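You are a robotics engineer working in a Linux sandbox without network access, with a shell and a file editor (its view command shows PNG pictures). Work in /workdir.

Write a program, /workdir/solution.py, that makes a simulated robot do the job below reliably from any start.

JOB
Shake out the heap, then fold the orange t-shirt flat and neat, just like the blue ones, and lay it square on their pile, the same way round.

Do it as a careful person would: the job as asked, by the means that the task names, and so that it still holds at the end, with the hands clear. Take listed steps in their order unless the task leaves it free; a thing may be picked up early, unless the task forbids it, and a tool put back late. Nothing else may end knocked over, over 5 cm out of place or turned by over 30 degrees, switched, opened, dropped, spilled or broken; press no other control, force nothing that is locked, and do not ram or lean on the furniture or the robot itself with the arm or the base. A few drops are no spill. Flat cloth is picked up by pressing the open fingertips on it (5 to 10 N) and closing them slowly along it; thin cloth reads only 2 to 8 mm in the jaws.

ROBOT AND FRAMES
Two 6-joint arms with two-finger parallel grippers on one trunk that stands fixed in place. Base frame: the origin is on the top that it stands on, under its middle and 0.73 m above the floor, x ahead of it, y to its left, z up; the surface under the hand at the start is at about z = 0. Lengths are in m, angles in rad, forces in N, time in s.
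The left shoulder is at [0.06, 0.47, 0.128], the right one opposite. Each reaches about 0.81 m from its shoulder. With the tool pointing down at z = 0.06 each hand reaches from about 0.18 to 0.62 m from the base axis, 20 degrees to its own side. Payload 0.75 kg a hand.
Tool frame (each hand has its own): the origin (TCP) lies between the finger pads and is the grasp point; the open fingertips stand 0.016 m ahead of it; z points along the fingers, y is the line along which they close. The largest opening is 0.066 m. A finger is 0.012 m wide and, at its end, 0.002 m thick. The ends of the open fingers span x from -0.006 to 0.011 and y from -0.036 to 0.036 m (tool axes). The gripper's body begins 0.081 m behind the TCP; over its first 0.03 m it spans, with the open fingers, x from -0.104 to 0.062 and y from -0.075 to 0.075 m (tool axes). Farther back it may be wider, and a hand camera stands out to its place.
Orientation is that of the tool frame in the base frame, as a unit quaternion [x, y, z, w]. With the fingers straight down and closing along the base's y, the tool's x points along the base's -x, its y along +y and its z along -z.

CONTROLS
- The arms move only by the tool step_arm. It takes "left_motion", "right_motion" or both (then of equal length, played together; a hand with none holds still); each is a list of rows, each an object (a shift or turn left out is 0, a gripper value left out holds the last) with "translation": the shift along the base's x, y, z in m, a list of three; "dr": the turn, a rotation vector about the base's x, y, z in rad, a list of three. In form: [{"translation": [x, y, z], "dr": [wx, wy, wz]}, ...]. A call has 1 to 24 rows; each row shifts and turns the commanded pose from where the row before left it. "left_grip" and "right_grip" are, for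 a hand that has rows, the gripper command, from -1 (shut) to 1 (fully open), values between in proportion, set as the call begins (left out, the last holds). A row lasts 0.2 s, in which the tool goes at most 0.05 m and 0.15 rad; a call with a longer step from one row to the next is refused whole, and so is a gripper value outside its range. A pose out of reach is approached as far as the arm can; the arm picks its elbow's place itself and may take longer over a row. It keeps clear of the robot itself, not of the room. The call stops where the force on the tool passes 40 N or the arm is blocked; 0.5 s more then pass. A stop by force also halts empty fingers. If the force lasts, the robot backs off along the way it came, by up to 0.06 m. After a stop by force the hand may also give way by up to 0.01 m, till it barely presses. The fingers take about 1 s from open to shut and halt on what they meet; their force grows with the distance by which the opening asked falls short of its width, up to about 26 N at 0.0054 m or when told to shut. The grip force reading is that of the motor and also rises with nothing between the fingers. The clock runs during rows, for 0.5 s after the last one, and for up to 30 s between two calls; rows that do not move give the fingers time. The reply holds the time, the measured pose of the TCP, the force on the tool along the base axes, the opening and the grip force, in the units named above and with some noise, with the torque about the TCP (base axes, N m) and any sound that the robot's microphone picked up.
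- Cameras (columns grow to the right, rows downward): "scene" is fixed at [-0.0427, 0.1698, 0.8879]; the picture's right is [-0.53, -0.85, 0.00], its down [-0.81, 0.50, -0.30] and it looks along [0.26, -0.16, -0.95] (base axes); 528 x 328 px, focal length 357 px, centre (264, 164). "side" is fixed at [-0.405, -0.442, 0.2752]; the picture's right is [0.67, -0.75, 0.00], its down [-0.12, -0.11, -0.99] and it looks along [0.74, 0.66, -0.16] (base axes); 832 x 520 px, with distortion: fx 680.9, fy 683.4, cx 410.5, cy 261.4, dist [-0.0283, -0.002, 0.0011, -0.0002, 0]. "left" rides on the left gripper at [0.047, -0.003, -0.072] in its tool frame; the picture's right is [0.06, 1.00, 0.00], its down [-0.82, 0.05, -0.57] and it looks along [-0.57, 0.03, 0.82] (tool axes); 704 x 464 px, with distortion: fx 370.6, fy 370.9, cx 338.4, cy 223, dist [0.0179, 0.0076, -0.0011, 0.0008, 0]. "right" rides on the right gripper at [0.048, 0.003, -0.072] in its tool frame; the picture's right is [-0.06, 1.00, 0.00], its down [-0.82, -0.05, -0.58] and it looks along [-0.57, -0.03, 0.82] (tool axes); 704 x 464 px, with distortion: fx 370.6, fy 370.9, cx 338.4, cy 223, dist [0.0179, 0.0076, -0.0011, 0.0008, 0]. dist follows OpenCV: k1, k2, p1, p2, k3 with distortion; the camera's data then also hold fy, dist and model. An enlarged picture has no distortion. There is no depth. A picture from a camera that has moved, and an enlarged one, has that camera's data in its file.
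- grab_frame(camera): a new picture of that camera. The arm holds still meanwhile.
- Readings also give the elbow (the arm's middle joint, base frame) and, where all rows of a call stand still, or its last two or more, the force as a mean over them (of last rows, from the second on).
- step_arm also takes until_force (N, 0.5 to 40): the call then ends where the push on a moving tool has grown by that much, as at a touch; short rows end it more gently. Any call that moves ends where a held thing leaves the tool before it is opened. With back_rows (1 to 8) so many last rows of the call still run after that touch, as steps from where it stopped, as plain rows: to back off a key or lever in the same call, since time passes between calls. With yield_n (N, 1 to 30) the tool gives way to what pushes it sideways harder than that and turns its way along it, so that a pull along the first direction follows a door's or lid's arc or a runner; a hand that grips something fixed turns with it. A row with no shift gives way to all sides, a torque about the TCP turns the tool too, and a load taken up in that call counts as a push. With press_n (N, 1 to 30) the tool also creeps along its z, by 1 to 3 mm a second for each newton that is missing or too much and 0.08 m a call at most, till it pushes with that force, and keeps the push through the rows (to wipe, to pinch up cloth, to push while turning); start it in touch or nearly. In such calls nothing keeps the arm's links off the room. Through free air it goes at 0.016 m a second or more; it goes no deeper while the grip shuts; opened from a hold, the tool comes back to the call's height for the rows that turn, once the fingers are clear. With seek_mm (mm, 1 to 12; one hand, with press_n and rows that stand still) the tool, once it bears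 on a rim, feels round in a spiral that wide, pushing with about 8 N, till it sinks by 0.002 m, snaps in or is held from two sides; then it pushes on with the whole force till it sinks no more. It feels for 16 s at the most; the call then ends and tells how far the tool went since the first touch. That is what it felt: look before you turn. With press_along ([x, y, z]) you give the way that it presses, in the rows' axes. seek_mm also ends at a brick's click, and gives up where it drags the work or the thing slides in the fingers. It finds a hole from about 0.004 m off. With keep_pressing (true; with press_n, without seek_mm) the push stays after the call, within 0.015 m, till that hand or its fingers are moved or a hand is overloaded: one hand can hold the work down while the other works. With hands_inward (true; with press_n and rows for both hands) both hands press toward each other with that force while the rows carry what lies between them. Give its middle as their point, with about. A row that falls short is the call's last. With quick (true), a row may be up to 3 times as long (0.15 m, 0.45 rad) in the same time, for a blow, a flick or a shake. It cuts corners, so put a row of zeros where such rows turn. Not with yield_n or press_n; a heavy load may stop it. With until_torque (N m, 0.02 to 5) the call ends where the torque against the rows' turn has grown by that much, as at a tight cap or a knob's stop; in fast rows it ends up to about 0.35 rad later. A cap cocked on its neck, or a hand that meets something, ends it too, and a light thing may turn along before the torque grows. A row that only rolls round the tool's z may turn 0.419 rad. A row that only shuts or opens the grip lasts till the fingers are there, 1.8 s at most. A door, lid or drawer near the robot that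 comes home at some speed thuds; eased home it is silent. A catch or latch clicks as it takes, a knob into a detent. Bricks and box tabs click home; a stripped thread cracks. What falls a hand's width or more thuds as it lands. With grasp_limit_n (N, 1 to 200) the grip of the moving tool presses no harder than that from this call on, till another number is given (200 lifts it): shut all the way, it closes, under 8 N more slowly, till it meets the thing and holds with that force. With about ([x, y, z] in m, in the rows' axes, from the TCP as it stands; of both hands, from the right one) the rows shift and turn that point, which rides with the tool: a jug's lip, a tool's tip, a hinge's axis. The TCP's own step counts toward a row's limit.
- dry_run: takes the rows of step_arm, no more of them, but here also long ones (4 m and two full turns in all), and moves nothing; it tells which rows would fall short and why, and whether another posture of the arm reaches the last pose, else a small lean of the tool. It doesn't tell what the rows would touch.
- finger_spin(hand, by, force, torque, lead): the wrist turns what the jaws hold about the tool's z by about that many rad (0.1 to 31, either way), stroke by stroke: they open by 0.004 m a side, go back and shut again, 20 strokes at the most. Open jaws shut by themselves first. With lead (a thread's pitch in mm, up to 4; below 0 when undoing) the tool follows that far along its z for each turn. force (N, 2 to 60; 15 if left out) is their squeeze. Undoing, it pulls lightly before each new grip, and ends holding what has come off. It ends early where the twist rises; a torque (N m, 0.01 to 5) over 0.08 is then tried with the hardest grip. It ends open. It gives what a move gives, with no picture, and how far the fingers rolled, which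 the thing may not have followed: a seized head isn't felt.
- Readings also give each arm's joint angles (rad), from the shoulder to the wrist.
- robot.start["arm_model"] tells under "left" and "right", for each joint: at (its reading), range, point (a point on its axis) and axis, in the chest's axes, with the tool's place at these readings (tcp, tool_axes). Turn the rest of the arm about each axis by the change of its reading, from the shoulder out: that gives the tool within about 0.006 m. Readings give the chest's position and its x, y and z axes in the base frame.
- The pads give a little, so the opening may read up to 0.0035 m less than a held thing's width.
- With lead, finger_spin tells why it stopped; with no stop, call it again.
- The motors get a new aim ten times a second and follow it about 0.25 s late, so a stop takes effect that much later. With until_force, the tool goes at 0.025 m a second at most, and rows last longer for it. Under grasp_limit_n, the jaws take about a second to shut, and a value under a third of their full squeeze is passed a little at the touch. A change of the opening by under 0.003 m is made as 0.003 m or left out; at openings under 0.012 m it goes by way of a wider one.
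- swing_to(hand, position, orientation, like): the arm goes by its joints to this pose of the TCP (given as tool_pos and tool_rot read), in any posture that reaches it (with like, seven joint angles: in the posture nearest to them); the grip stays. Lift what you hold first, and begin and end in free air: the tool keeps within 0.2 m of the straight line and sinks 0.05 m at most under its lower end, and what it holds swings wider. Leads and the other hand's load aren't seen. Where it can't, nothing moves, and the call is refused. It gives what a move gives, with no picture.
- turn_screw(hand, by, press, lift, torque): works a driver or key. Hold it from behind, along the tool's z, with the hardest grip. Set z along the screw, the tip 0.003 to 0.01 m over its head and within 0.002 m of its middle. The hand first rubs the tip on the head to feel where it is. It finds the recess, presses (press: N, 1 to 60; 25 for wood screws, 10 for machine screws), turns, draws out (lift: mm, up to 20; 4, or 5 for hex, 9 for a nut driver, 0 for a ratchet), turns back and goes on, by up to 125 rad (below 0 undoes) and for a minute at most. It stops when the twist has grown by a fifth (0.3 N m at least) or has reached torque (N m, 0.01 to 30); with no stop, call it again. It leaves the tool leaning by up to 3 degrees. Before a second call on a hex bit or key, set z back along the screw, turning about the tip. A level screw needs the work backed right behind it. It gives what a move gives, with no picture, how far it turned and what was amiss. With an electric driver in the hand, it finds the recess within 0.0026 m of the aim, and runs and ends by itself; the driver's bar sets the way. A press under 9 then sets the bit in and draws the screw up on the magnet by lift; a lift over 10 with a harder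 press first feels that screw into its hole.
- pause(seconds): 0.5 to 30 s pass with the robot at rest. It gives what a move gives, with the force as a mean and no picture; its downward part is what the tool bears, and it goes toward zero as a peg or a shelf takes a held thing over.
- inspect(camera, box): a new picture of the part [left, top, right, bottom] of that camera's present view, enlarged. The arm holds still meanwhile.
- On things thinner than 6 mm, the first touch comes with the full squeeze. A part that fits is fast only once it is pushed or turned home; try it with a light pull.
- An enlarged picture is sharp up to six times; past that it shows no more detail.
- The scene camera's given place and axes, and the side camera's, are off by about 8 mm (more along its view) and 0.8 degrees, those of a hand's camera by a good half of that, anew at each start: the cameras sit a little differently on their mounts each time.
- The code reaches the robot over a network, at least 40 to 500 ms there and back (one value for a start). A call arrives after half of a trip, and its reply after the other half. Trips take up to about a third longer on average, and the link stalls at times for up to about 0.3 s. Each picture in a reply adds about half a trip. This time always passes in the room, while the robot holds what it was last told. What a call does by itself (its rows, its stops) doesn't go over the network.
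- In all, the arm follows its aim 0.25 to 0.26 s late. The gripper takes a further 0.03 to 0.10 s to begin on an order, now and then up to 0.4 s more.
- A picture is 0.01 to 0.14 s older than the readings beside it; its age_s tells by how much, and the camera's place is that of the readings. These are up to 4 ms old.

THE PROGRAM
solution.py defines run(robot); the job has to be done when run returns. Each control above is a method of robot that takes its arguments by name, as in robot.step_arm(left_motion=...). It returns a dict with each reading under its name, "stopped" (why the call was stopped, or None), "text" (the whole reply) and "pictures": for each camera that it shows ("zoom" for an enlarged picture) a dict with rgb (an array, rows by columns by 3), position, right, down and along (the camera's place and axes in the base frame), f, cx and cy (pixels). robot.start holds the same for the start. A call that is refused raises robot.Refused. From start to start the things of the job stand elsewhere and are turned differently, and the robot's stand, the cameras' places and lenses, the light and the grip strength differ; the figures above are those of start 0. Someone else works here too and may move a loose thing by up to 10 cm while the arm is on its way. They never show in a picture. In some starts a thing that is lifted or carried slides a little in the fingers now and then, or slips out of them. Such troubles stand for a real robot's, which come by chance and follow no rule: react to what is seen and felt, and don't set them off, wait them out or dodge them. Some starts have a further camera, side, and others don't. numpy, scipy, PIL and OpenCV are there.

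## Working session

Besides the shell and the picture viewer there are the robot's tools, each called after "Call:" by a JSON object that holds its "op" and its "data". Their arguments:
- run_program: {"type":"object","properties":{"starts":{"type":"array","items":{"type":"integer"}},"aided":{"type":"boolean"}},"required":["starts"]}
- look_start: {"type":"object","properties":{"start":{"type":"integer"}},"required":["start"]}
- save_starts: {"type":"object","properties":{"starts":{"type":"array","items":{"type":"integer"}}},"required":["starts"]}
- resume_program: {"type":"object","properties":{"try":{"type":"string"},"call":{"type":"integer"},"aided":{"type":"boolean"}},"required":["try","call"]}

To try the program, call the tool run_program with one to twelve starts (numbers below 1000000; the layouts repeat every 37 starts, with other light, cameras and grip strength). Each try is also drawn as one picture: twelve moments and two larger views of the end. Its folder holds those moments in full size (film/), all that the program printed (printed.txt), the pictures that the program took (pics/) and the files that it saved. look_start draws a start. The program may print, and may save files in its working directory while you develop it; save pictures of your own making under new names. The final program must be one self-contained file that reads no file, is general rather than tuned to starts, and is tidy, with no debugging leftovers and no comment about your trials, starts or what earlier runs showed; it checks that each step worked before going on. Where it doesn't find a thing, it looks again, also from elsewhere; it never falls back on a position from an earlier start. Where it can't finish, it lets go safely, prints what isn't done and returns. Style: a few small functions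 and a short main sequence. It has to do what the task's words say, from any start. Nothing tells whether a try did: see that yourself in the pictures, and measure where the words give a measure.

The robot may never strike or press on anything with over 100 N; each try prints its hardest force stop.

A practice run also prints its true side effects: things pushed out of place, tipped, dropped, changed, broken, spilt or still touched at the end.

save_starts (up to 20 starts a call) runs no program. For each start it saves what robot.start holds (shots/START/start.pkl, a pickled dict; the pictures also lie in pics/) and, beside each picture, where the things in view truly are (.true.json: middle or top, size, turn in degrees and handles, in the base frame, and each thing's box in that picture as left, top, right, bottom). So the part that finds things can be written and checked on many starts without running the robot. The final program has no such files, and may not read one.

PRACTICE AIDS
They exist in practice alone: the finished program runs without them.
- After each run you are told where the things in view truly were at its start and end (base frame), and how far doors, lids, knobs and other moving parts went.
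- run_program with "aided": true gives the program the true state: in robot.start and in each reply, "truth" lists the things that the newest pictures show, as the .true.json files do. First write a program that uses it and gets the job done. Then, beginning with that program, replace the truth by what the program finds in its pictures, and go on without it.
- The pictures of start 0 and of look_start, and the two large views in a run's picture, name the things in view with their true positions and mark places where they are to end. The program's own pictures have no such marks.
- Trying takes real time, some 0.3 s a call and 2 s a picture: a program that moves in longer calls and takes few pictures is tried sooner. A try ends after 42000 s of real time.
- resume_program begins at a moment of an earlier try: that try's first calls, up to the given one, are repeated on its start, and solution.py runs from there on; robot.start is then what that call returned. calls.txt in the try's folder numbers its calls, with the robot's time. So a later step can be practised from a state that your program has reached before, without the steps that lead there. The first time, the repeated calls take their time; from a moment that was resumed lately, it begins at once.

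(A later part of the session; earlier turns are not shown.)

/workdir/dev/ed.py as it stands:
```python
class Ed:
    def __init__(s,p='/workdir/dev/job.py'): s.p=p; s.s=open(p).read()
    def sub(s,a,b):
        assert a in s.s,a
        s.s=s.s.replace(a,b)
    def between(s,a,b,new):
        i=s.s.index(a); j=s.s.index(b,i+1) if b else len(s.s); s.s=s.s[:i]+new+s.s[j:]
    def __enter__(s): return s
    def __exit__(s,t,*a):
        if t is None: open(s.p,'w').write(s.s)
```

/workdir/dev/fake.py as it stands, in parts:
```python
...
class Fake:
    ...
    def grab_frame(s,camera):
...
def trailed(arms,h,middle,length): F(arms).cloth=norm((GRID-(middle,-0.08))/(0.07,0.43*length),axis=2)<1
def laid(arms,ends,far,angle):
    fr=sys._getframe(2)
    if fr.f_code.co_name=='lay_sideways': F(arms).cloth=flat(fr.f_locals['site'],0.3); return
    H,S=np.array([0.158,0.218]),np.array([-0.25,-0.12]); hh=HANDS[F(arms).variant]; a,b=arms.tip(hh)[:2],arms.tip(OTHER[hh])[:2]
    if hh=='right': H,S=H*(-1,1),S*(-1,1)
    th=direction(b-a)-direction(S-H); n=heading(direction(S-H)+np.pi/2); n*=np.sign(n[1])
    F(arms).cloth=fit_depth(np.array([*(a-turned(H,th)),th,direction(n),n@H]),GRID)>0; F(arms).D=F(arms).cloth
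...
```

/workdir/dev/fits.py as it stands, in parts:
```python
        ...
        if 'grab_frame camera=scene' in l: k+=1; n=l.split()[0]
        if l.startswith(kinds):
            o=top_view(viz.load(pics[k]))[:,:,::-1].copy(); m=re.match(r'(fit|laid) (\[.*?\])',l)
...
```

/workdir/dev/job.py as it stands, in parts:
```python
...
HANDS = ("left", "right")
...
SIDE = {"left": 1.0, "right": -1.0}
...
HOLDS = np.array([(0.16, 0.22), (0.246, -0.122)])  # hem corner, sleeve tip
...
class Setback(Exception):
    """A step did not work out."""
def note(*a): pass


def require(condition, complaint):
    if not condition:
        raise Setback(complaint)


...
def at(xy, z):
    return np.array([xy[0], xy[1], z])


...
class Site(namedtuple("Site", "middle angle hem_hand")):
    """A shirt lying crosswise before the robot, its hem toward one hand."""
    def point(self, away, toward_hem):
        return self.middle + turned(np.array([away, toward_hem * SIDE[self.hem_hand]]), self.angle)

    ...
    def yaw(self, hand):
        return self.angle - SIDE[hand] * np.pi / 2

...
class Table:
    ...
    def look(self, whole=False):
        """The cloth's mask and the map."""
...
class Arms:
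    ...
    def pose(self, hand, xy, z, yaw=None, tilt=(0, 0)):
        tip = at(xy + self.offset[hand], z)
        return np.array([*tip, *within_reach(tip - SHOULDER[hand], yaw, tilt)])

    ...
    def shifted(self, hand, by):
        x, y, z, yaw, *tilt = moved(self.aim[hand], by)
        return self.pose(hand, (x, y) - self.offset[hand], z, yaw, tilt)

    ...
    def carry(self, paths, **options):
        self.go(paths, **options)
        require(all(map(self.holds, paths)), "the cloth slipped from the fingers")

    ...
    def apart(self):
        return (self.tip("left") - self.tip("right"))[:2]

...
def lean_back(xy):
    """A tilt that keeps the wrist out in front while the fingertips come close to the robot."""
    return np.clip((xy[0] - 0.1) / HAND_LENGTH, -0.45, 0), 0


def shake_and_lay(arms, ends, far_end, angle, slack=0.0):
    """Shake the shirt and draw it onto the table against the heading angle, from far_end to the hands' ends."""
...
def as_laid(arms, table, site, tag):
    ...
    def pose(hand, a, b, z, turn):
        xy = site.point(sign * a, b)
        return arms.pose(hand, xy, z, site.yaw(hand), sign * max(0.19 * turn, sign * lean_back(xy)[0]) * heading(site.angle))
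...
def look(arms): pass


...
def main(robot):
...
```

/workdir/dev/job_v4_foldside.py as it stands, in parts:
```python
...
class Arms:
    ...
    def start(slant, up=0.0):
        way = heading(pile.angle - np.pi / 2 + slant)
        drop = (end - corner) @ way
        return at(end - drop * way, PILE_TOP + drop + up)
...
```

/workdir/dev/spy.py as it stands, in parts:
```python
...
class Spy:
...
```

```bash
cd /workdir && PYTHONPATH=dev python3 - <<'E'
from ed import Ed
with Ed() as e:
    e.sub('''        arms.carry(paths, step=0.04)
        return {h: path[-1] for h, path in paths.items()}''','''        for rest in (0, -1, -1):  # a stretched arm may cut a move short
            with suppress(Setback):
                arms.carry({h: path[rest:] for h, path in paths.items()}, step=0.04)
                return {h: path[-1] for h, path in paths.items()}
            require(all(map(arms.holds, HANDS)), "the folded shirt slipped from the fingers")
        raise Setback("the arms did not get to the pile")''')
E
cat > dev/batch.py <<'E'
import sys, traceback; sys.path.insert(0,'/workdir/dev')
import job
from job import *
from spy import Spy
def run(robot):
    robot=Spy(robot,limit=370); job.note=robot.note
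    job.look=lambda a:[robot.grab_frame(camera=c) for c in("side","scene") if c in robot.start["pictures"]]
    half,lay=job.fold_in_half,job.lay_sideways
    rng=np.random.default_rng(int(robot.start['left_tool_pos'][0]*1e4)); todo=[(k,s) for k in (0,0.02,0.04) for s in (0.05,0.15,0.25)]; rng.shuffle(todo)
    def half2(*a): robot.limit=490; return half(*a)
    def lay2(arms,table,site,tol):
        holds=np.array([site.point(0.02-a,b) for a,b in HOLDS])
        ends={h:holds.mean(0)+0.345/norm(holds[0]-holds[1])*(p-holds.mean(0)) for (h,_),p in zip(site.holds(),holds)}
        robot.note('APART',round(norm(arms.apart()),3))
        if 0.32<norm(arms.apart())<0.375 and robot.last['time_s']<200:
            while todo:
                k,s=todo.pop()
                job.shake_and_lay(arms,ends,site.point(0.265,-0.128),site.angle-s*SIDE[site.hem_hand],k)
                job.as_laid(arms,table,site,f'{s}/{k}/0')
                for i,(a,b) in enumerate(((0.0,0.05),(0.01,-0.075))):
                    try: arms.carry({h:[arms.shifted(h,at(site.point(a,b)-site.middle,0)) ] for h in HANDS},step=0.025)
                    except Setback as e: robot.note('drag',e)
                    job.as_laid(arms,table,site,f'{s}/{k}/{i+1}')
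            arms.carry({h:[arms.pose(h,ends[h],0.05,site.yaw(h),lean_back(ends[h]))] for h in HANDS})
        return lay(arms,table,site,tol)
    job.fold_in_half,job.lay_sideways=half2,lay2
    try: job.main(robot); job.look(None)
    except Exception: robot.note('EXC',traceback.format_exc()[-400:])
E
sed -i 's/def laid(arms,ends,far,angle):/def laid(arms,ends,far,angle,k=0):/; s/fr.f_code.co_name==.lay_sideways./fr.f_code.co_name in("lay_sideways","lay2")/' dev/fake.py
python3 dev/fake.py 22l 0r 10l 2r; tail -8 /tmp/fake.log; cp dev/batch.py solution.py; cd /tmp && PYTHONPATH=/workdir/dev python3 - <<'E'
import fake,batch
from job import *
f=fake.Fake(22); f.site=Site(np.zeros(2),0,'left'); f.variant=1; batch.run(f); print(f.warn[:10])
E
grep -v step_arm /tmp/log.txt | tail -22 | cut -c1-160; grep -c laid /tmp/log.txt
```

```text
22l t 181.4 cpu 4 ['site left [ 0.212  0.023 -0.   ] 0.0', 'site left [ 0.206 -0.004  0.193] 0.8'] 0 []
0r t 182.5 cpu 4 ['site right [ 0.207 -0.005 -0.347] 12.2'] 0 []
10l t 973.1 cpu 33 ['site left [0.216 0.015 0.   ] 0.0', 'site left [ 0.203 -0.003  0.159] 1.3', 'SETBACK the blue pile was not found', 'SETBACK the blue pile was not found', 'SETBACK the blue pile was not found', 'SETBACK the blue pile was not found', 'SETBACK the blue pile was not found', 'SETBACK the blue pile was not found', 'SETBACK the blue pile was not found', 'SETBACK the blue pile was not found', 'SETBACK the blue pile was not found', 'SETBACK the blue pile was not found', 'SETBACK the blue pile was not found', 'SETBACK the blue pile was not found'] 0 []
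2r t 190.6 cpu 4 ['site right [ 0.213  0.015 -0.329] 8.8'] 0 []
sight right [ 0.274 -0.07 ] [ 0.012 -0.008] 0.001
way [-0.004 -0.568]
collar [0.6 1.7 1.8 2. ]
sight left [0.471 0.124] [0.04  0.014] 0.017
sight left [0.471 0.124] [0.05  0.008] 0.012
pile [0.583 0.267] -64.2 seen [0.533 0.259] -1.121
packet [ 0.233 -0.032] -1.362 [0.203 0.247] fill 0.98
span 0.14 0.191 0.058 grab_frame camera=scene w=3
laid [0.199, 0.014, 0.23, 3.151, 1.0] 0.02 s -0.15 short 0.001 print False apart [0.354 0.353 0.353]
62 grab_frame camera=scene w=3
laid [0.199, 0.014, 0.23, 3.151, 1.0] 0.02 s 0.0 short 0.001 print False apart [0.354 0.353 0.353]
66 grab_frame camera=scene w=3
laid [0.199, 0.014, 0.23, 3.151, 1.0] 0.02 s 0.13 short 0.001 print False apart [0.354 0.353 0.353]
69 grab_frame camera=scene w=3
fit [0.199, 0.014, 0.229, 3.141, 1.0] 0.02 area 0.177
side left [0.    0.003 0.021] [[0.306, 0.264], [0.47, -0.05]]
side right [0.    0.003 0.123] [[0.32, 0.204], [0.47, -0.05]]
71 grab_frame camera=left w=3
sight left [0.306 0.264] [ 0.012 -0.008] 0.002
72 grab_frame camera=right w=3
sight right [ 0.47 -0.05] [ 0.012 -0.008] 0.005
78 grab_frame camera=scene w=4
laid [0.199, 0.014, 0.23, 3.151, 1.0] 0.02 s 0.13 short 0.001 print False apart [0.354 0.353 0.353]
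EXC _motion": r for h, r in rows.items()}, **grips, **options)
               ~~~~~~~~~~~~~~~~~~~^^^^^^^^^^^^^^^^^^^^^^^^^^^^^^^^^^^^^^^^^^^^^^^^^^^^^^^^^^^^^^^^^^^
  File "/workdir/dev/spy.py", line 16, in w
                                                                        ^^^^^^^^^^^^^^^^^^
TimeoutError

7Traceback (most recent call last):
  File "<stdin>", line 1, in <module>
  File "/workdir/dev/fake.py", line 2, in <module>
    import glob, pickle, json, sys, os, numpy as np, cv2, time
ModuleNotFoundError: No module named 'cv2'
```

```bash
cat > /workdir/dev/fb.py <<'E'
"""fb.py: run batch.py on the stand-in"""
import sys,os; sys.path.insert(0,'/workdir/dev'); os.chdir('/tmp')
import fake,batch
from job import *
for v in (0,1):
    f=fake.Fake(22); f.site=Site(np.zeros(2),0,'left'); f.variant=v; batch.run(f); print(f.warn[:10],f.s['time_s'])
    os.system("grep -v -E 'step_arm|grab' /tmp/log.txt | tail -6 | cut -c1-160; grep -c laid /tmp/log.txt")
E
cd /workdir && python3 dev/fb.py
```

```text
sight left [0.699 0.239] [-0.002 -0.01 ] 0.006
sight left [0.699 0.239] [-0.006 -0.01 ] 0.007
sight left [0.555 0.39 ] [ 0.008 -0.024] 0.005
pile [0.545 0.243] 44.9 seen [0.551 0.253] 0.785
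packet [ 0.229 -0.042] 1.78 [0.203 0.247] fill 0.98
span 0.141 0.191 0.0
28
28
[] 298.7
[] 295.4grep: /tmp/log.txt: binary file matches
```

Call:
{"op": "run_program", "data": {"starts": [21,0,3,26,10,5,11,39,44,49,59,43], "aided": true}}

```text
start 21: the program ran to its end; ended at 370 s after 197 calls; force stops 0; side effects: gl tee is still touched; picture: runs/043_start21/film.png
truly, at the start (base frame, m): orange t-shirt middle [0.215, -0.026, 0.036], its own corners (two of the hem, then the upper outer ends) [[0.132, -0.009, 0.004], [0.213, 0.061, 0.001], [0.27, -0.013, 0.009], [0.229, -0.051, 0.001]], the middle of its top edge [0.261, -0.056, 0.015], 15% lying open; folded blue t-shirt middle [0.565, 0.249, 0.043], turned 30.0 degrees; folded blue t-shirt middle [0.569, 0.263, 0.022], turned 28.0 degrees; guest laundry board middle [0.571, 0.249, 0.007], turned 29.0 degrees
truly, at the end (base frame, m): orange t-shirt middle [0.215, 0.006, 0.005], its own corners (two of the hem, then the upper outer ends) [[0.103, 0.257, 0.002], [0.256, 0.1, 0.014], [0.078, -0.24, 0.02], [0.46, 0.109, 0.002]], the middle of its top edge [0.342, -0.157, 0.004], 74% lying open; folded blue t-shirt middle [0.565, 0.249, 0.043], turned 30.0 degrees; guest laundry board middle [0.571, 0.249, 0.007], turned 29.0 degrees; folded blue t-shirt middle [0.569, 0.263, 0.022], turned 28.0 degrees
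truly, parts that move: airer winch crank turns from 0 (shut) to 1440 (open) degrees: 0 at the start, 0 to 0 on the way, 0 at the end

start 0: the program ran to its end; ended at 129 s after 79 calls; force stops 0; side effects: none; picture: runs/043_start0/film.png
truly, at the start (base frame, m): orange t-shirt middle [0.138, -0.108, 0.036], its own corners (two of the hem, then the upper outer ends) [[0.186, -0.167, 0.002], [0.117, -0.121, 0.002], [0.201, -0.022, 0.001], [0.121, -0.205, 0.001]], the middle of its top edge [0.114, -0.001, 0.001], 17% lying open; folded blue t-shirt middle [0.492, 0.158, 0.043], turned 62.0 degrees; folded blue t-shirt middle [0.481, 0.166, 0.022], turned 59.0 degrees; guest laundry board middle [0.498, 0.161, 0.007], turned 60.0 degrees
truly, at the end (base frame, m): orange t-shirt middle [0.156, -0.02, 0.006], its own corners (two of the hem, then the upper outer ends) [[0.18, 0.183, 0.017], [0.301, -0.047, 0.004], [0.07, -0.285, 0.028], [0.292, 0.166, 0.005]], the middle of its top edge [0.267, -0.116, 0.003], 56% lying open; folded blue t-shirt middle [0.492, 0.158, 0.043], turned 62.0 degrees; folded blue t-shirt middle [0.481, 0.166, 0.022], turned 59.0 degrees; guest laundry board middle [0.498, 0.161, 0.007], turned 60.0 degrees
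truly, parts that move: airer winch crank turns from 0 (shut) to 1440 (open) degrees: 0 at the start, 0 to 0 on the way, 0 at the end

start 3: the program ran to its end; ended at 434 s after 252 calls; force stops 0; side effects: none; picture: runs/043_start3/film.png
truly, at the start (base frame, m): orange t-shirt middle [0.208, -0.038, 0.036], its own corners (two of the hem, then the upper outer ends) [[0.257, -0.096, 0.002], [0.188, -0.05, 0.002], [0.271, 0.049, 0.001], [0.192, -0.134, 0.001]], the middle of its top edge [0.184, 0.07, 0.001], 17% lying open; folded blue t-shirt middle [0.555, 0.255, 0.043], turned 45.0 degrees; folded blue t-shirt middle [0.555, 0.267, 0.022], turned 43.0 degrees; guest laundry board middle [0.561, 0.256, 0.007], turned 44.0 degrees
truly, at the end (base frame, m): orange t-shirt middle [0.573, 0.245, 0.068], its own corners (two of the hem, then the upper outer ends) [[0.477, 0.283, 0.067], [0.518, 0.344, 0.061], [0.542, 0.245, 0.081], [0.573, 0.251, 0.058]], the middle of its top edge [0.48, 0.312, 0.055], 27% lying open; folded blue t-shirt middle [0.555, 0.255, 0.043], turned 45.0 degrees; folded blue t-shirt middle [0.555, 0.267, 0.022], turned 43.0 degrees; guest laundry board middle [0.561, 0.256, 0.007], turned 44.0 degrees
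truly, parts that move: airer winch crank turns from 0 (shut) to 1440 (open) degrees: 0 at the start, 0 to 0 on the way, 0 at the end

start 26: the program ran to its end; ended at 371 s after 202 calls; force stops 0; side effects: gl tee is still touched; picture: runs/043_start26/film.png
truly, at the start (base frame, m): orange t-shirt middle [0.23, -0.033, 0.036], its own corners (two of the hem, then the upper outer ends) [[0.182, 0.025, 0.002], [0.25, -0.021, 0.002], [0.167, -0.12, 0.001], [0.247, 0.064, 0.001]], the middle of its top edge [0.254, -0.141, 0.001], 18% lying open; folded blue t-shirt middle [0.554, 0.233, 0.043], turned 60.0 degrees; folded blue t-shirt middle [0.543, 0.241, 0.022], turned 57.0 degrees; guest laundry board middle [0.559, 0.236, 0.007], turned 58.0 degrees
truly, at the end (base frame, m): orange t-shirt middle [0.181, -0.015, 0.011], its own corners (two of the hem, then the upper outer ends) [[0.079, 0.247, 0.046], [0.312, 0.094, 0.015], [0.169, -0.238, 0.005], [0.361, 0.051, 0.015]], the middle of its top edge [0.231, -0.194, 0.003], 52% lying open; airer winch crank middle [-0.084, 0.197, 0.426], turned to 0.0 degrees (shut 0.0, open 1440.0)
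truly, parts that move: airer winch crank turns from 0 (shut) to 1440 (open) degrees: 0 at the start, 0 to 0 on the way, 0 at the end

start 10: the program ran to its end; ended at 371 s after 177 calls; force stops 0; side effects: gl tee is still touched; picture: runs/043_start10/film.png
truly, at the start (base frame, m): orange t-shirt middle [0.23, -0.033, 0.036], its own corners (two of the hem, then the upper outer ends) [[0.182, 0.025, 0.002], [0.25, -0.021, 0.002], [0.167, -0.12, 0.001], [0.247, 0.064, 0.001]], the middle of its top edge [0.254, -0.141, 0.001], 18% lying open; folded blue t-shirt middle [0.573, 0.246, 0.043], turned 22.0 degrees; folded blue t-shirt middle [0.573, 0.255, 0.022], turned 19.0 degrees; guest laundry board middle [0.578, 0.245, 0.007], turned 21.0 degrees; airer winch crank middle [-0.084, 0.197, 0.426], turned to 0.0 degrees (shut 0.0, open 1440.0)
truly, at the end (base frame, m): orange t-shirt middle [0.213, 0.018, 0.009], its own corners (two of the hem, then the upper outer ends) [[0.29, 0.1, 0.009], [0.105, 0.267, 0.013], [0.433, 0.133, 0.001], [0.114, -0.2, 0.031]], the middle of its top edge [0.321, -0.131, 0.005], 63% lying open; folded blue t-shirt middle [0.573, 0.246, 0.043], turned 22.0 degrees; guest laundry board middle [0.578, 0.245, 0.007], turned 21.0 degrees; folded blue t-shirt middle [0.573, 0.255, 0.022], turned 19.0 degrees
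truly, parts that move: airer winch crank turns from 0 (shut) to 1440 (open) degrees: 0 at the start, 0 to 0 on the way, 0 at the end

start 5: the program ran to its end; ended at 372 s after 199 calls; force stops 0; side effects: gl tee is still touched; picture: runs/043_start5/film.png
truly, at the start (base frame, m): orange t-shirt middle [0.23, -0.033, 0.036], its own corners (two of the hem, then the upper outer ends) [[0.182, 0.025, 0.002], [0.25, -0.021, 0.002], [0.167, -0.12, 0.001], [0.247, 0.064, 0.001]], the middle of its top edge [0.254, -0.141, 0.001], 18% lying open; folded blue t-shirt middle [0.555, 0.254, 0.043], turned 34.0 degrees; folded blue t-shirt middle [0.56, 0.27, 0.022], turned 32.0 degrees; guest laundry board middle [0.561, 0.254, 0.007], turned 33.0 degrees
truly, at the end (base frame, m): orange t-shirt middle [0.204, 0.015, 0.008], its own corners (two of the hem, then the upper outer ends) [[0.185, -0.231, 0.025], [0.085, -0.204, 0.006], [0.264, 0.096, 0.012], [0.218, 0.126, 0.016]], the middle of its top edge [0.27, 0.225, 0.002], 54% lying open; folded blue t-shirt middle [0.555, 0.254, 0.043], turned 34.0 degrees; folded blue t-shirt middle [0.56, 0.27, 0.022], turned 32.0 degrees; guest laundry board middle [0.561, 0.254, 0.007], turned 33.0 degrees
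truly, parts that move: airer winch crank turns from 0 (shut) to 1440 (open) degrees: 0 at the start, 0 to 0 on the way, 0 at the end

start 11: the program ran to its end; ended at 298 s after 160 calls; force stops 0; side effects: none; picture: runs/043_start11/film.png
truly, at the start (base frame, m): orange t-shirt middle [0.215, -0.026, 0.036], its own corners (two of the hem, then the upper outer ends) [[0.132, -0.009, 0.004], [0.213, 0.061, 0.001], [0.27, -0.013, 0.009], [0.229, -0.051, 0.001]], the middle of its top edge [0.261, -0.056, 0.015], 15% lying open; folded blue t-shirt middle [0.563, 0.24, 0.043], turned 38.0 degrees; folded blue t-shirt middle [0.568, 0.256, 0.022], turned 35.0 degrees; guest laundry board middle [0.569, 0.241, 0.007], turned 37.0 degrees
truly, at the end (base frame, m): orange t-shirt middle [0.586, 0.225, 0.068], its own corners (two of the hem, then the upper outer ends) [[0.448, 0.208, 0.06], [0.548, 0.338, 0.061], [0.543, 0.221, 0.071], [0.593, 0.24, 0.058]], the middle of its top edge [0.495, 0.304, 0.055], 28% lying open; folded blue t-shirt middle [0.563, 0.24, 0.043], turned 38.0 degrees; folded blue t-shirt middle [0.567, 0.256, 0.022], turned 35.0 degrees; guest laundry board middle [0.569, 0.241, 0.007], turned 37.0 degrees
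truly, parts that move: airer winch crank turns from 0 (shut) to 1440 (open) degrees: 0 at the start, 0 to 0 on the way, 0 at the end

start 39: the program ran to its end; ended at 371 s after 162 calls; force stops 0; side effects: gl tee is still touched; picture: runs/043_start39/film.png
truly, at the start (base frame, m): orange t-shirt middle [0.23, -0.033, 0.036], its own corners (two of the hem, then the upper outer ends) [[0.182, 0.025, 0.002], [0.25, -0.021, 0.002], [0.167, -0.12, 0.001], [0.247, 0.064, 0.001]], the middle of its top edge [0.254, -0.141, 0.001], 18% lying open; folded blue t-shirt middle [0.554, 0.258, 0.043], turned 28.0 degrees; folded blue t-shirt middle [0.557, 0.271, 0.022], turned 25.0 degrees; guest laundry board middle [0.56, 0.258, 0.007], turned 27.0 degrees
truly, at the end (base frame, m): orange t-shirt middle [0.221, -0.129, 0.029], its own corners (two of the hem, then the upper outer ends) [[0.225, -0.076, 0.008], [0.237, 0.104, 0.005], [0.299, -0.045, 0.006], [0.266, -0.332, 0.14]], the middle of its top edge [0.215, -0.151, 0.025], 36% lying open; folded blue t-shirt middle [0.554, 0.258, 0.043], turned 28.0 degrees; guest laundry board middle [0.56, 0.258, 0.007], turned 27.0 degrees; folded blue t-shirt middle [0.557, 0.271, 0.022], turned 25.0 degrees
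truly, parts that move: airer winch crank turns from 0 (shut) to 1440 (open) degrees: 0 at the start, 0 to 0 on the way, 0 at the end

start 44: the program ran to its end; ended at 372 s after 205 calls; force stops 0; side effects: none; picture: runs/043_start44/film.png
truly, at the start (base frame, m): orange t-shirt middle [0.215, -0.026, 0.036], its own corners (two of the hem, then the upper outer ends) [[0.132, -0.009, 0.004], [0.213, 0.061, 0.001], [0.27, -0.013, 0.009], [0.229, -0.051, 0.001]], the middle of its top edge [0.261, -0.056, 0.015], 15% lying open; folded blue t-shirt middle [0.554, 0.253, 0.043], turned 49.0 degrees; folded blue t-shirt middle [0.549, 0.265, 0.022], turned 46.0 degrees; guest laundry board middle [0.559, 0.255, 0.007], turned 47.0 degrees
truly, at the end (base frame, m): orange t-shirt middle [0.224, -0.001, 0.005], its own corners (two of the hem, then the upper outer ends) [[0.457, -0.169, 0.009], [0.444, 0.166, 0.002], [0.122, 0.267, 0.008], [0.144, -0.238, 0.024]], the middle of its top edge [0.217, 0.003, 0.006], 73% lying open; folded blue t-shirt middle [0.554, 0.253, 0.043], turned 49.0 degrees; folded blue t-shirt middle [0.549, 0.265, 0.022], turned 46.0 degrees; guest laundry board middle [0.559, 0.255, 0.007], turned 47.0 degrees
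truly, parts that move: airer winch crank turns from 0 (shut) to 1440 (open) degrees: 0 at the start, 0 to 0 on the way, 0 at the end

start 49: the program ran to its end; ended at 368 s after 210 calls; force stops 0; side effects: none; picture: runs/043_start49/film.png
truly, at the start (base frame, m): orange t-shirt middle [0.144, -0.097, 0.036], its own corners (two of the hem, then the upper outer ends) [[0.061, -0.08, 0.004], [0.142, -0.009, 0.001], [0.199, -0.084, 0.009], [0.158, -0.121, 0.001]], the middle of its top edge [0.191, -0.126, 0.015], 15% lying open; folded blue t-shirt middle [0.503, 0.169, 0.043], turned 37.0 degrees; folded blue t-shirt middle [0.508, 0.186, 0.022], turned 35.0 degrees; guest laundry board middle [0.509, 0.17, 0.007], turned 36.0 degrees
truly, at the end (base frame, m): orange t-shirt middle [0.528, 0.196, 0.066], its own corners (two of the hem, then the upper outer ends) [[0.412, 0.251, 0.056], [0.485, 0.29, 0.061], [0.522, 0.26, 0.072], [0.556, 0.192, 0.068]], the middle of its top edge [0.444, 0.277, 0.053], 26% lying open; folded blue t-shirt middle [0.491, 0.165, 0.043], turned 30.0 degrees; folded blue t-shirt middle [0.527, 0.199, 0.022], turned 35.0 degrees; guest laundry board middle [0.509, 0.17, 0.007], turned 36.0 degrees
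truly, parts that move: airer winch crank turns from 0 (shut) to 1440 (open) degrees: 0 at the start, 0 to 0 on the way, 0 at the end

start 59: the program ran to its end; ended at 470 s after 273 calls; force stops 0; side effects: none; picture: runs/043_start59/film.png
truly, at the start (base frame, m): orange t-shirt middle [0.224, -0.044, 0.036], its own corners (two of the hem, then the upper outer ends) [[0.306, -0.062, 0.004], [0.225, -0.132, 0.001], [0.169, -0.058, 0.009], [0.21, -0.02, 0.001]], the middle of its top edge [0.177, -0.015, 0.015], 15% lying open; folded blue t-shirt middle [0.549, 0.246, 0.043], turned 44.0 degrees; folded blue t-shirt middle [0.549, 0.259, 0.022], turned 41.0 degrees; guest laundry board middle [0.555, 0.247, 0.007], turned 42.0 degrees
truly, at the end (base frame, m): orange t-shirt middle [0.535, 0.245, 0.067], its own corners (two of the hem, then the upper outer ends) [[0.418, 0.297, 0.058], [0.486, 0.348, 0.063], [0.49, 0.254, 0.079], [0.523, 0.248, 0.064]], the middle of its top edge [0.432, 0.305, 0.068], 25% lying open; folded blue t-shirt middle [0.523, 0.242, 0.043], turned 58.0 degrees; folded blue t-shirt middle [0.549, 0.259, 0.022], turned 41.0 degrees; guest laundry board middle [0.555, 0.247, 0.007], turned 42.0 degrees
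truly, parts that move: airer winch crank turns from 0 (shut) to 1440 (open) degrees: 0 at the start, 0 to 0 on the way, 0 at the end

start 43: the program ran to its end; ended at 412 s after 217 calls; force stops 0; side effects: none; picture: runs/043_start43/film.png
truly, at the start (base frame, m): orange t-shirt middle [0.215, -0.026, 0.036], its own corners (two of the hem, then the upper outer ends) [[0.132, -0.009, 0.004], [0.213, 0.061, 0.001], [0.27, -0.013, 0.009], [0.229, -0.051, 0.001]], the middle of its top edge [0.261, -0.056, 0.015], 15% lying open; folded blue t-shirt middle [0.557, 0.228, 0.043], turned 43.0 degrees; folded blue t-shirt middle [0.558, 0.242, 0.022], turned 40.0 degrees; guest laundry board middle [0.563, 0.229, 0.007], turned 42.0 degrees
truly, at the end (base frame, m): orange t-shirt middle [0.585, 0.201, 0.069], its own corners (two of the hem, then the upper outer ends) [[0.519, 0.21, 0.067], [0.592, 0.315, 0.065], [0.589, 0.203, 0.082], [0.591, 0.207, 0.058]], the middle of its top edge [0.502, 0.264, 0.056], 25% lying open; folded blue t-shirt middle [0.557, 0.228, 0.043], turned 43.0 degrees; folded blue t-shirt middle [0.558, 0.242, 0.022], turned 40.0 degrees; guest laundry board middle [0.563, 0.229, 0.007], turned 42.0 degrees
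truly, parts that move: airer winch crank turns from 0 (shut) to 1440 (open) degrees: 0 at the start, 0 to 0 on the way, 0 at the end
```

```bash
cd /workdir && dev/keep 043; python3 - <<'E'
import glob,re,numpy as np,json
rows=[]
for r in sorted(glob.glob('runs/043_*')):
    d={}
    for l in open(r+'/log.txt'):
        m=re.match(r'laid (\[.*?\]) ([\d.]+) s ([\d.]+)/([\d.]+)/(\d) flaw ([\d.]+)',l)
        if m: d.setdefault((float(m[3]),float(m[4])),[]).append((float(m[2]),float(m[6]))); hem='L' if np.cos(json.loads(m[1])[2])>0 else 'R'
    if d:
        print(r[5:],hem,' | '.join(' '.join('%.2f'%c for c,f in d[k]) for k in sorted(d)))
        rows+=[(k[0],k[1],*[c for c,f in v],*[f for c,f in v]) for k,v in d.items() if len(v)==3]
A=np.array(rows)
for s in (0.05,.15,.25):
    for k in (0,.02,.04):
        B=A[(A[:,0]==s)&(A[:,1]==k)]; print(s,k,len(B),'median cost',np.median(B[:,2:5],0).round(2),'mean',B[:,2:5].mean(0).round(2),'flaw<1',(B[:,5:]<1).mean(0).round(2))
E
for d in runs/043_*; do echo == $d; grep -E '^(APART|laid|SETB|strip|packet|result|finger|span 0.1|EXC|Traceback|[A-Za-z]*Error)' $d/log.txt | grep -v '/./\|/0.0[24]/' | sed -E 's/\[.*\] ([0-9.]+ s)/\1/' | cut -c1-130; done
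```

```text
827M	keep
043_start21 L 1.23 1.43 1.00 | 1.47 1.40 1.17 | 1.20 1.23 1.03 | 1.12 1.25 1.11 | 1.22 1.37 1.06 | 1.57 1.69 1.32 | 1.52 1.51 1.16 | 1.24 1.44 1.06 | 1.24 1.59 1.11
043_start26 L 0.91 0.80 0.91 | 0.86 0.81 0.94 | 1.02 0.98 0.92 | 1.25 1.14 0.94 | 0.91 0.87 1.09 | 1.06 1.19 0.92 | 0.77 0.78 0.76 | 0.90 0.86 0.75 | 0.66 0.71 0.64
043_start3 R 1.15 0.68 0.98 | 1.08 1.18 1.26 | 1.56 1.61 1.08 | 1.00 0.49 0.69 | 1.59 1.38 1.30 | 1.34 1.25 1.15 | 0.11 0.07 0.16 | 0.16 0.08 0.18 | 0.59 0.42 0.59
043_start43 R 0.45 0.44 0.52 | 0.20 0.11 0.22 | 0.20 0.11 0.23 | 0.18 0.14 0.15 | 0.28 0.24 0.30 | 0.18 0.11 0.19 | 0.18 0.13 0.15 | 0.21 0.14 0.31 | 0.24 0.16 0.32
043_start44 R 1.03 0.81 0.83 | 1.20 1.03 0.71 | 1.01 0.67 0.88 | 1.14 0.96 0.83 | 0.86 0.74 0.75 | 0.76 0.55 0.65 | 0.95 0.92 0.79 | 1.13 0.92 0.85 | 1.17 1.03 0.75
043_start59 R 1.16 0.45 0.66 | 0.54 0.42 0.57 | 1.18 1.54 1.30 | 0.32 0.25 0.38 | 0.87 0.56 0.49 | 0.66 0.48 0.66 | 0.35 0.25 0.37 | 0.86 0.72 0.66 | 0.55 0.49 0.68
0.05 0 6 median cost [1.09 0.74 0.87] mean [0.99 0.77 0.82] flaw<1 [0.17 0.33 0.  ]
0.05 0.02 6 median cost [0.97 0.92 0.82] mean [0.89 0.82 0.81] flaw<1 [0.17 0.33 0.17]
0.05 0.04 6 median cost [1.1  1.1  0.98] mean [1.03 1.02 0.91] flaw<1 [0.17 0.17 0.17]
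0.15 0 6 median cost [1.06 0.72 0.76] mean [0.84 0.7  0.68] flaw<1 [0.33 0.5  0.33]
0.15 0.02 6 median cost [0.89 0.8  0.9 ] mean [0.96 0.86 0.83] flaw<1 [0.17 0.17 0.33]
0.15 0.04 6 median cost [0.91 0.87 0.79] mean [0.93 0.88 0.82] flaw<1 [0.17 0.33 0.17]
0.25 0 6 median cost [0.56 0.52 0.56] mean [0.65 0.61 0.57] flaw<1 [0.5 0.5 0.5]
0.25 0.02 6 median cost [0.88 0.79 0.7 ] mean [0.75 0.69 0.64] flaw<1 [0.33 0.33 0.33]
0.25 0.04 6 median cost [0.62 0.6  0.66] mean [0.74 0.73 0.68] flaw<1 [0.17 0.5  0.17]
== runs/043_start0
SETBACK the shirt hangs bunched up
SETBACK the shirt hangs bunched up
SETBACK the shirt hangs bunched up
SETBACK the shirt hangs bunched up
SETBACK the shirt hangs bunched up
SETBACK the shirt hangs bunched up
SETBACK the shirt hangs bunched up
SETBACK the shirt hangs bunched up
SETBACK the shirt hangs bunched up
SETBACK the shirt hangs bunched up
SETBACK the shirt hangs bunched up
SETBACK the shirt hangs bunched up
== runs/043_start10
APART 0.302
laid 1.12 s 0.15 flaw 2.25 astray 0.036 print True apart 0.318
APART 0.306
laid 1.33 s 0.15 flaw 2.66 astray 0.057 print True apart 0.322
APART 0.325
laid 1.1 s 0.15 flaw 2.21 astray 0.068 print True apart 0.339
APART 0.362
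laid 0.91 s 0.15 flaw 1.83 astray 0.095 print True apart 0.339
EXC _motion": r for h, r in rows.items()}, **grips, **options)
TimeoutError
== runs/043_start11
APART 0.294
laid 0.39 s 0.15 flaw 0.77 astray 0.032 print False apart 0.311
strip [0.205 0.123] -0.082 [0.211 0.492] fill 0.87
packet [ 0.248 -0.031] -1.326 [0.212 0.264] fill 0.89
finger left [-0.107 -0.07 ] [-0.102 -0.059] 0.119 drop 0.189 0.186
finger right [ 0.096 -0.059] [ 0.074 -0.049] 0.11 drop 0.169 0.186
span 0.183 0.179 -0.11
result [0.013 0.013] 0.131 [0.236 0.237] fill 0.79 blue 0.0048 False
== runs/043_start21
APART 0.36
laid 1.23 s 0.15 flaw 2.47 astray 0.044 print False apart 0.333
APART 0.349
laid 1.36 s 0.15 flaw 2.71 astray 0.098 print False apart 0.34
EXC _motion": r for h, r in rows.items()}, **grips, **options)
TimeoutError
== runs/043_start26
APART 0.345
laid 0.78 s 0.15 flaw 1.56 astray 0.027 print True apart 0.342
APART 0.315
laid 1.58 s 0.15 flaw 3.15 astray 0.061 print False apart 0.334
APART 0.357
laid 0.82 s 0.15 flaw 1.63 astray 0.138 print False apart 0.348
EXC _motion": r for h, r in rows.items()}, **grips, **options)
TimeoutError
== runs/043_start3
APART 0.302
laid 2.34 s 0.15 flaw 4.68 astray 0.041 print True apart 0.319
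APART 0.319
laid 0.5 s 0.15 flaw 1.01 astray 0.036 print True apart 0.339
APART 0.355
laid 0.22 s 0.15 flaw 0.44 astray 0.029 print False apart 0.345
strip [0.196 0.136] -0.024 [0.209 0.48 ] fill 0.91
packet [ 0.257 -0.031] -1.331 [0.213 0.253] fill 0.91
finger left [-0.097 -0.069] [-0.103 -0.063] 0.12 drop 0.189 0.197
finger right [ 0.092 -0.083] [ 0.067 -0.063] 0.113 drop 0.195 0.197
span 0.174 0.192 0.04
result [0.004 0.014] 0.245 [0.219 0.256] fill 0.82 blue 0.0033 False
== runs/043_start39
SETBACK the shirt hangs bunched up
SETBACK the cloth slipped from the fingers
APART 0.313
laid 0.39 s 0.15 flaw 1.87 astray 0.042 print False apart 0.331
APART 0.293
laid 0.44 s 0.15 flaw 1.07 astray 0.068 print True apart 0.31
APART 0.306
laid 1.62 s 0.15 flaw 4.13 astray 0.055 print True apart 0.323
EXC _motion": r for h, r in rows.items()}, **grips, **options)
TimeoutError
== runs/043_start43
APART 0.333
laid 0.2 s 0.15 flaw 0.5 astray 0.048 print False apart 0.344
strip [0.17  0.146] -0.04 [0.213 0.475] fill 0.86
packet [ 0.244 -0.021] -1.228 [0.207 0.264] fill 0.84
finger left [-0.087 -0.043] [-0.1   -0.055] 0.121 drop 0.164 0.186
finger right [ 0.08  -0.057] [ 0.07 -0.05] 0.096 drop 0.152 0.186
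span 0.161 0.16 -0.05
result [-0.013  0.026] -0.01 [0.251 0.257] fill 0.74 blue 0.0077 True
== runs/043_start44
APART 0.318
laid 1.56 s 0.15 flaw 3.11 astray 0.055 print False apart 0.332
APART 0.337
laid 1.1 s 0.15 flaw 2.2 astray 0.028 print False apart 0.34
APART 0.327
laid 1.87 s 0.15 flaw 3.74 astray 0.055 print False apart 0.338
EXC _motion": r for h, r in rows.items()}, **grips, **options)
TimeoutError
== runs/043_start49
APART 0.27
laid 1.24 s 0.15 flaw 2.48 astray 0.058 print False apart 0.291
APART 0.356
laid 0.21 s 0.15 flaw 0.41 astray 0.045 print False apart 0.347
strip [ 0.176 -0.148] -0.017 [0.208 0.5  ] fill 0.89
packet [ 0.197 -0.143] 1.719 [0.212 0.264] fill 0.9
finger left [ 0.077 -0.066] [ 0.09  -0.047] 0.125 drop 0.191 0.186
finger right [-0.086 -0.064] [-0.073 -0.043] 0.121 drop 0.185 0.186
span 0.152 0.188 -0.04
result [ 0.026 -0.01 ] 0.209 [0.191 0.232] fill 0.84 blue 0.0078 True
== runs/043_start5
APART 0.313
laid 0.21 s 0.15 flaw 0.41 astray 0.028 print True apart 0.334
APART 0.308
laid 0.14 s 0.15 flaw 0.36 astray 0.065 print False apart 0.33
APART 0.314
laid 0.93 s 0.15 flaw 1.86 astray 0.038 print True apart 0.34
APART 0.321
laid 0.19 s 0.15 flaw 0.37 astray 0.056 print True apart 0.347
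APART 0.35
laid 0.1 s 0.15 flaw 0.36 astray 0.027 print False apart 0.35
EXC _motion": r for h, r in rows.items()}, **grips, **options)
TimeoutError
== runs/043_start59
APART 0.303
laid 0.59 s 0.15 flaw 1.19 astray 0.062 print True apart 0.326
APART 0.346
laid 0.56 s 0.15 flaw 1.12 astray 0.019 print False apart 0.345
APART 0.332
laid 1.18 s 0.15 flaw 2.37 astray 0.077 print True apart 0.346
APART 0.326
laid 0.09 s 0.15 flaw 0.33 astray 0.02 print True apart 0.35
APART 0.347
laid 0.21 s 0.15 flaw 0.42 astray 0.039 print False apart 0.35
strip [0.201 0.132] -0.037 [0.197 0.5  ] fill 0.9
packet [ 0.226 -0.052] -1.322 [0.197 0.248] fill 0.9
finger left [-0.087 -0.073] [-0.08  -0.065] 0.119 drop 0.192 0.192
finger right [ 0.069 -0.081] [ 0.065 -0.062] 0.114 drop 0.195 0.192
span 0.148 0.194 0.02
result [-0.008 -0.009] 0.099 [0.19  0.238] fill 0.9 blue 0.002 True
```

```bash
cd /workdir && sed -i "s|if l.startswith(kinds):|if l.startswith(kinds) and not re.search(r'/[12] flaw\|/0.0[24]/',l):|" dev/fits.py && python3 dev/fits.py '043_start21,043_start26,043_start44,043_start10' 240 8
```

```text
(no output)
```

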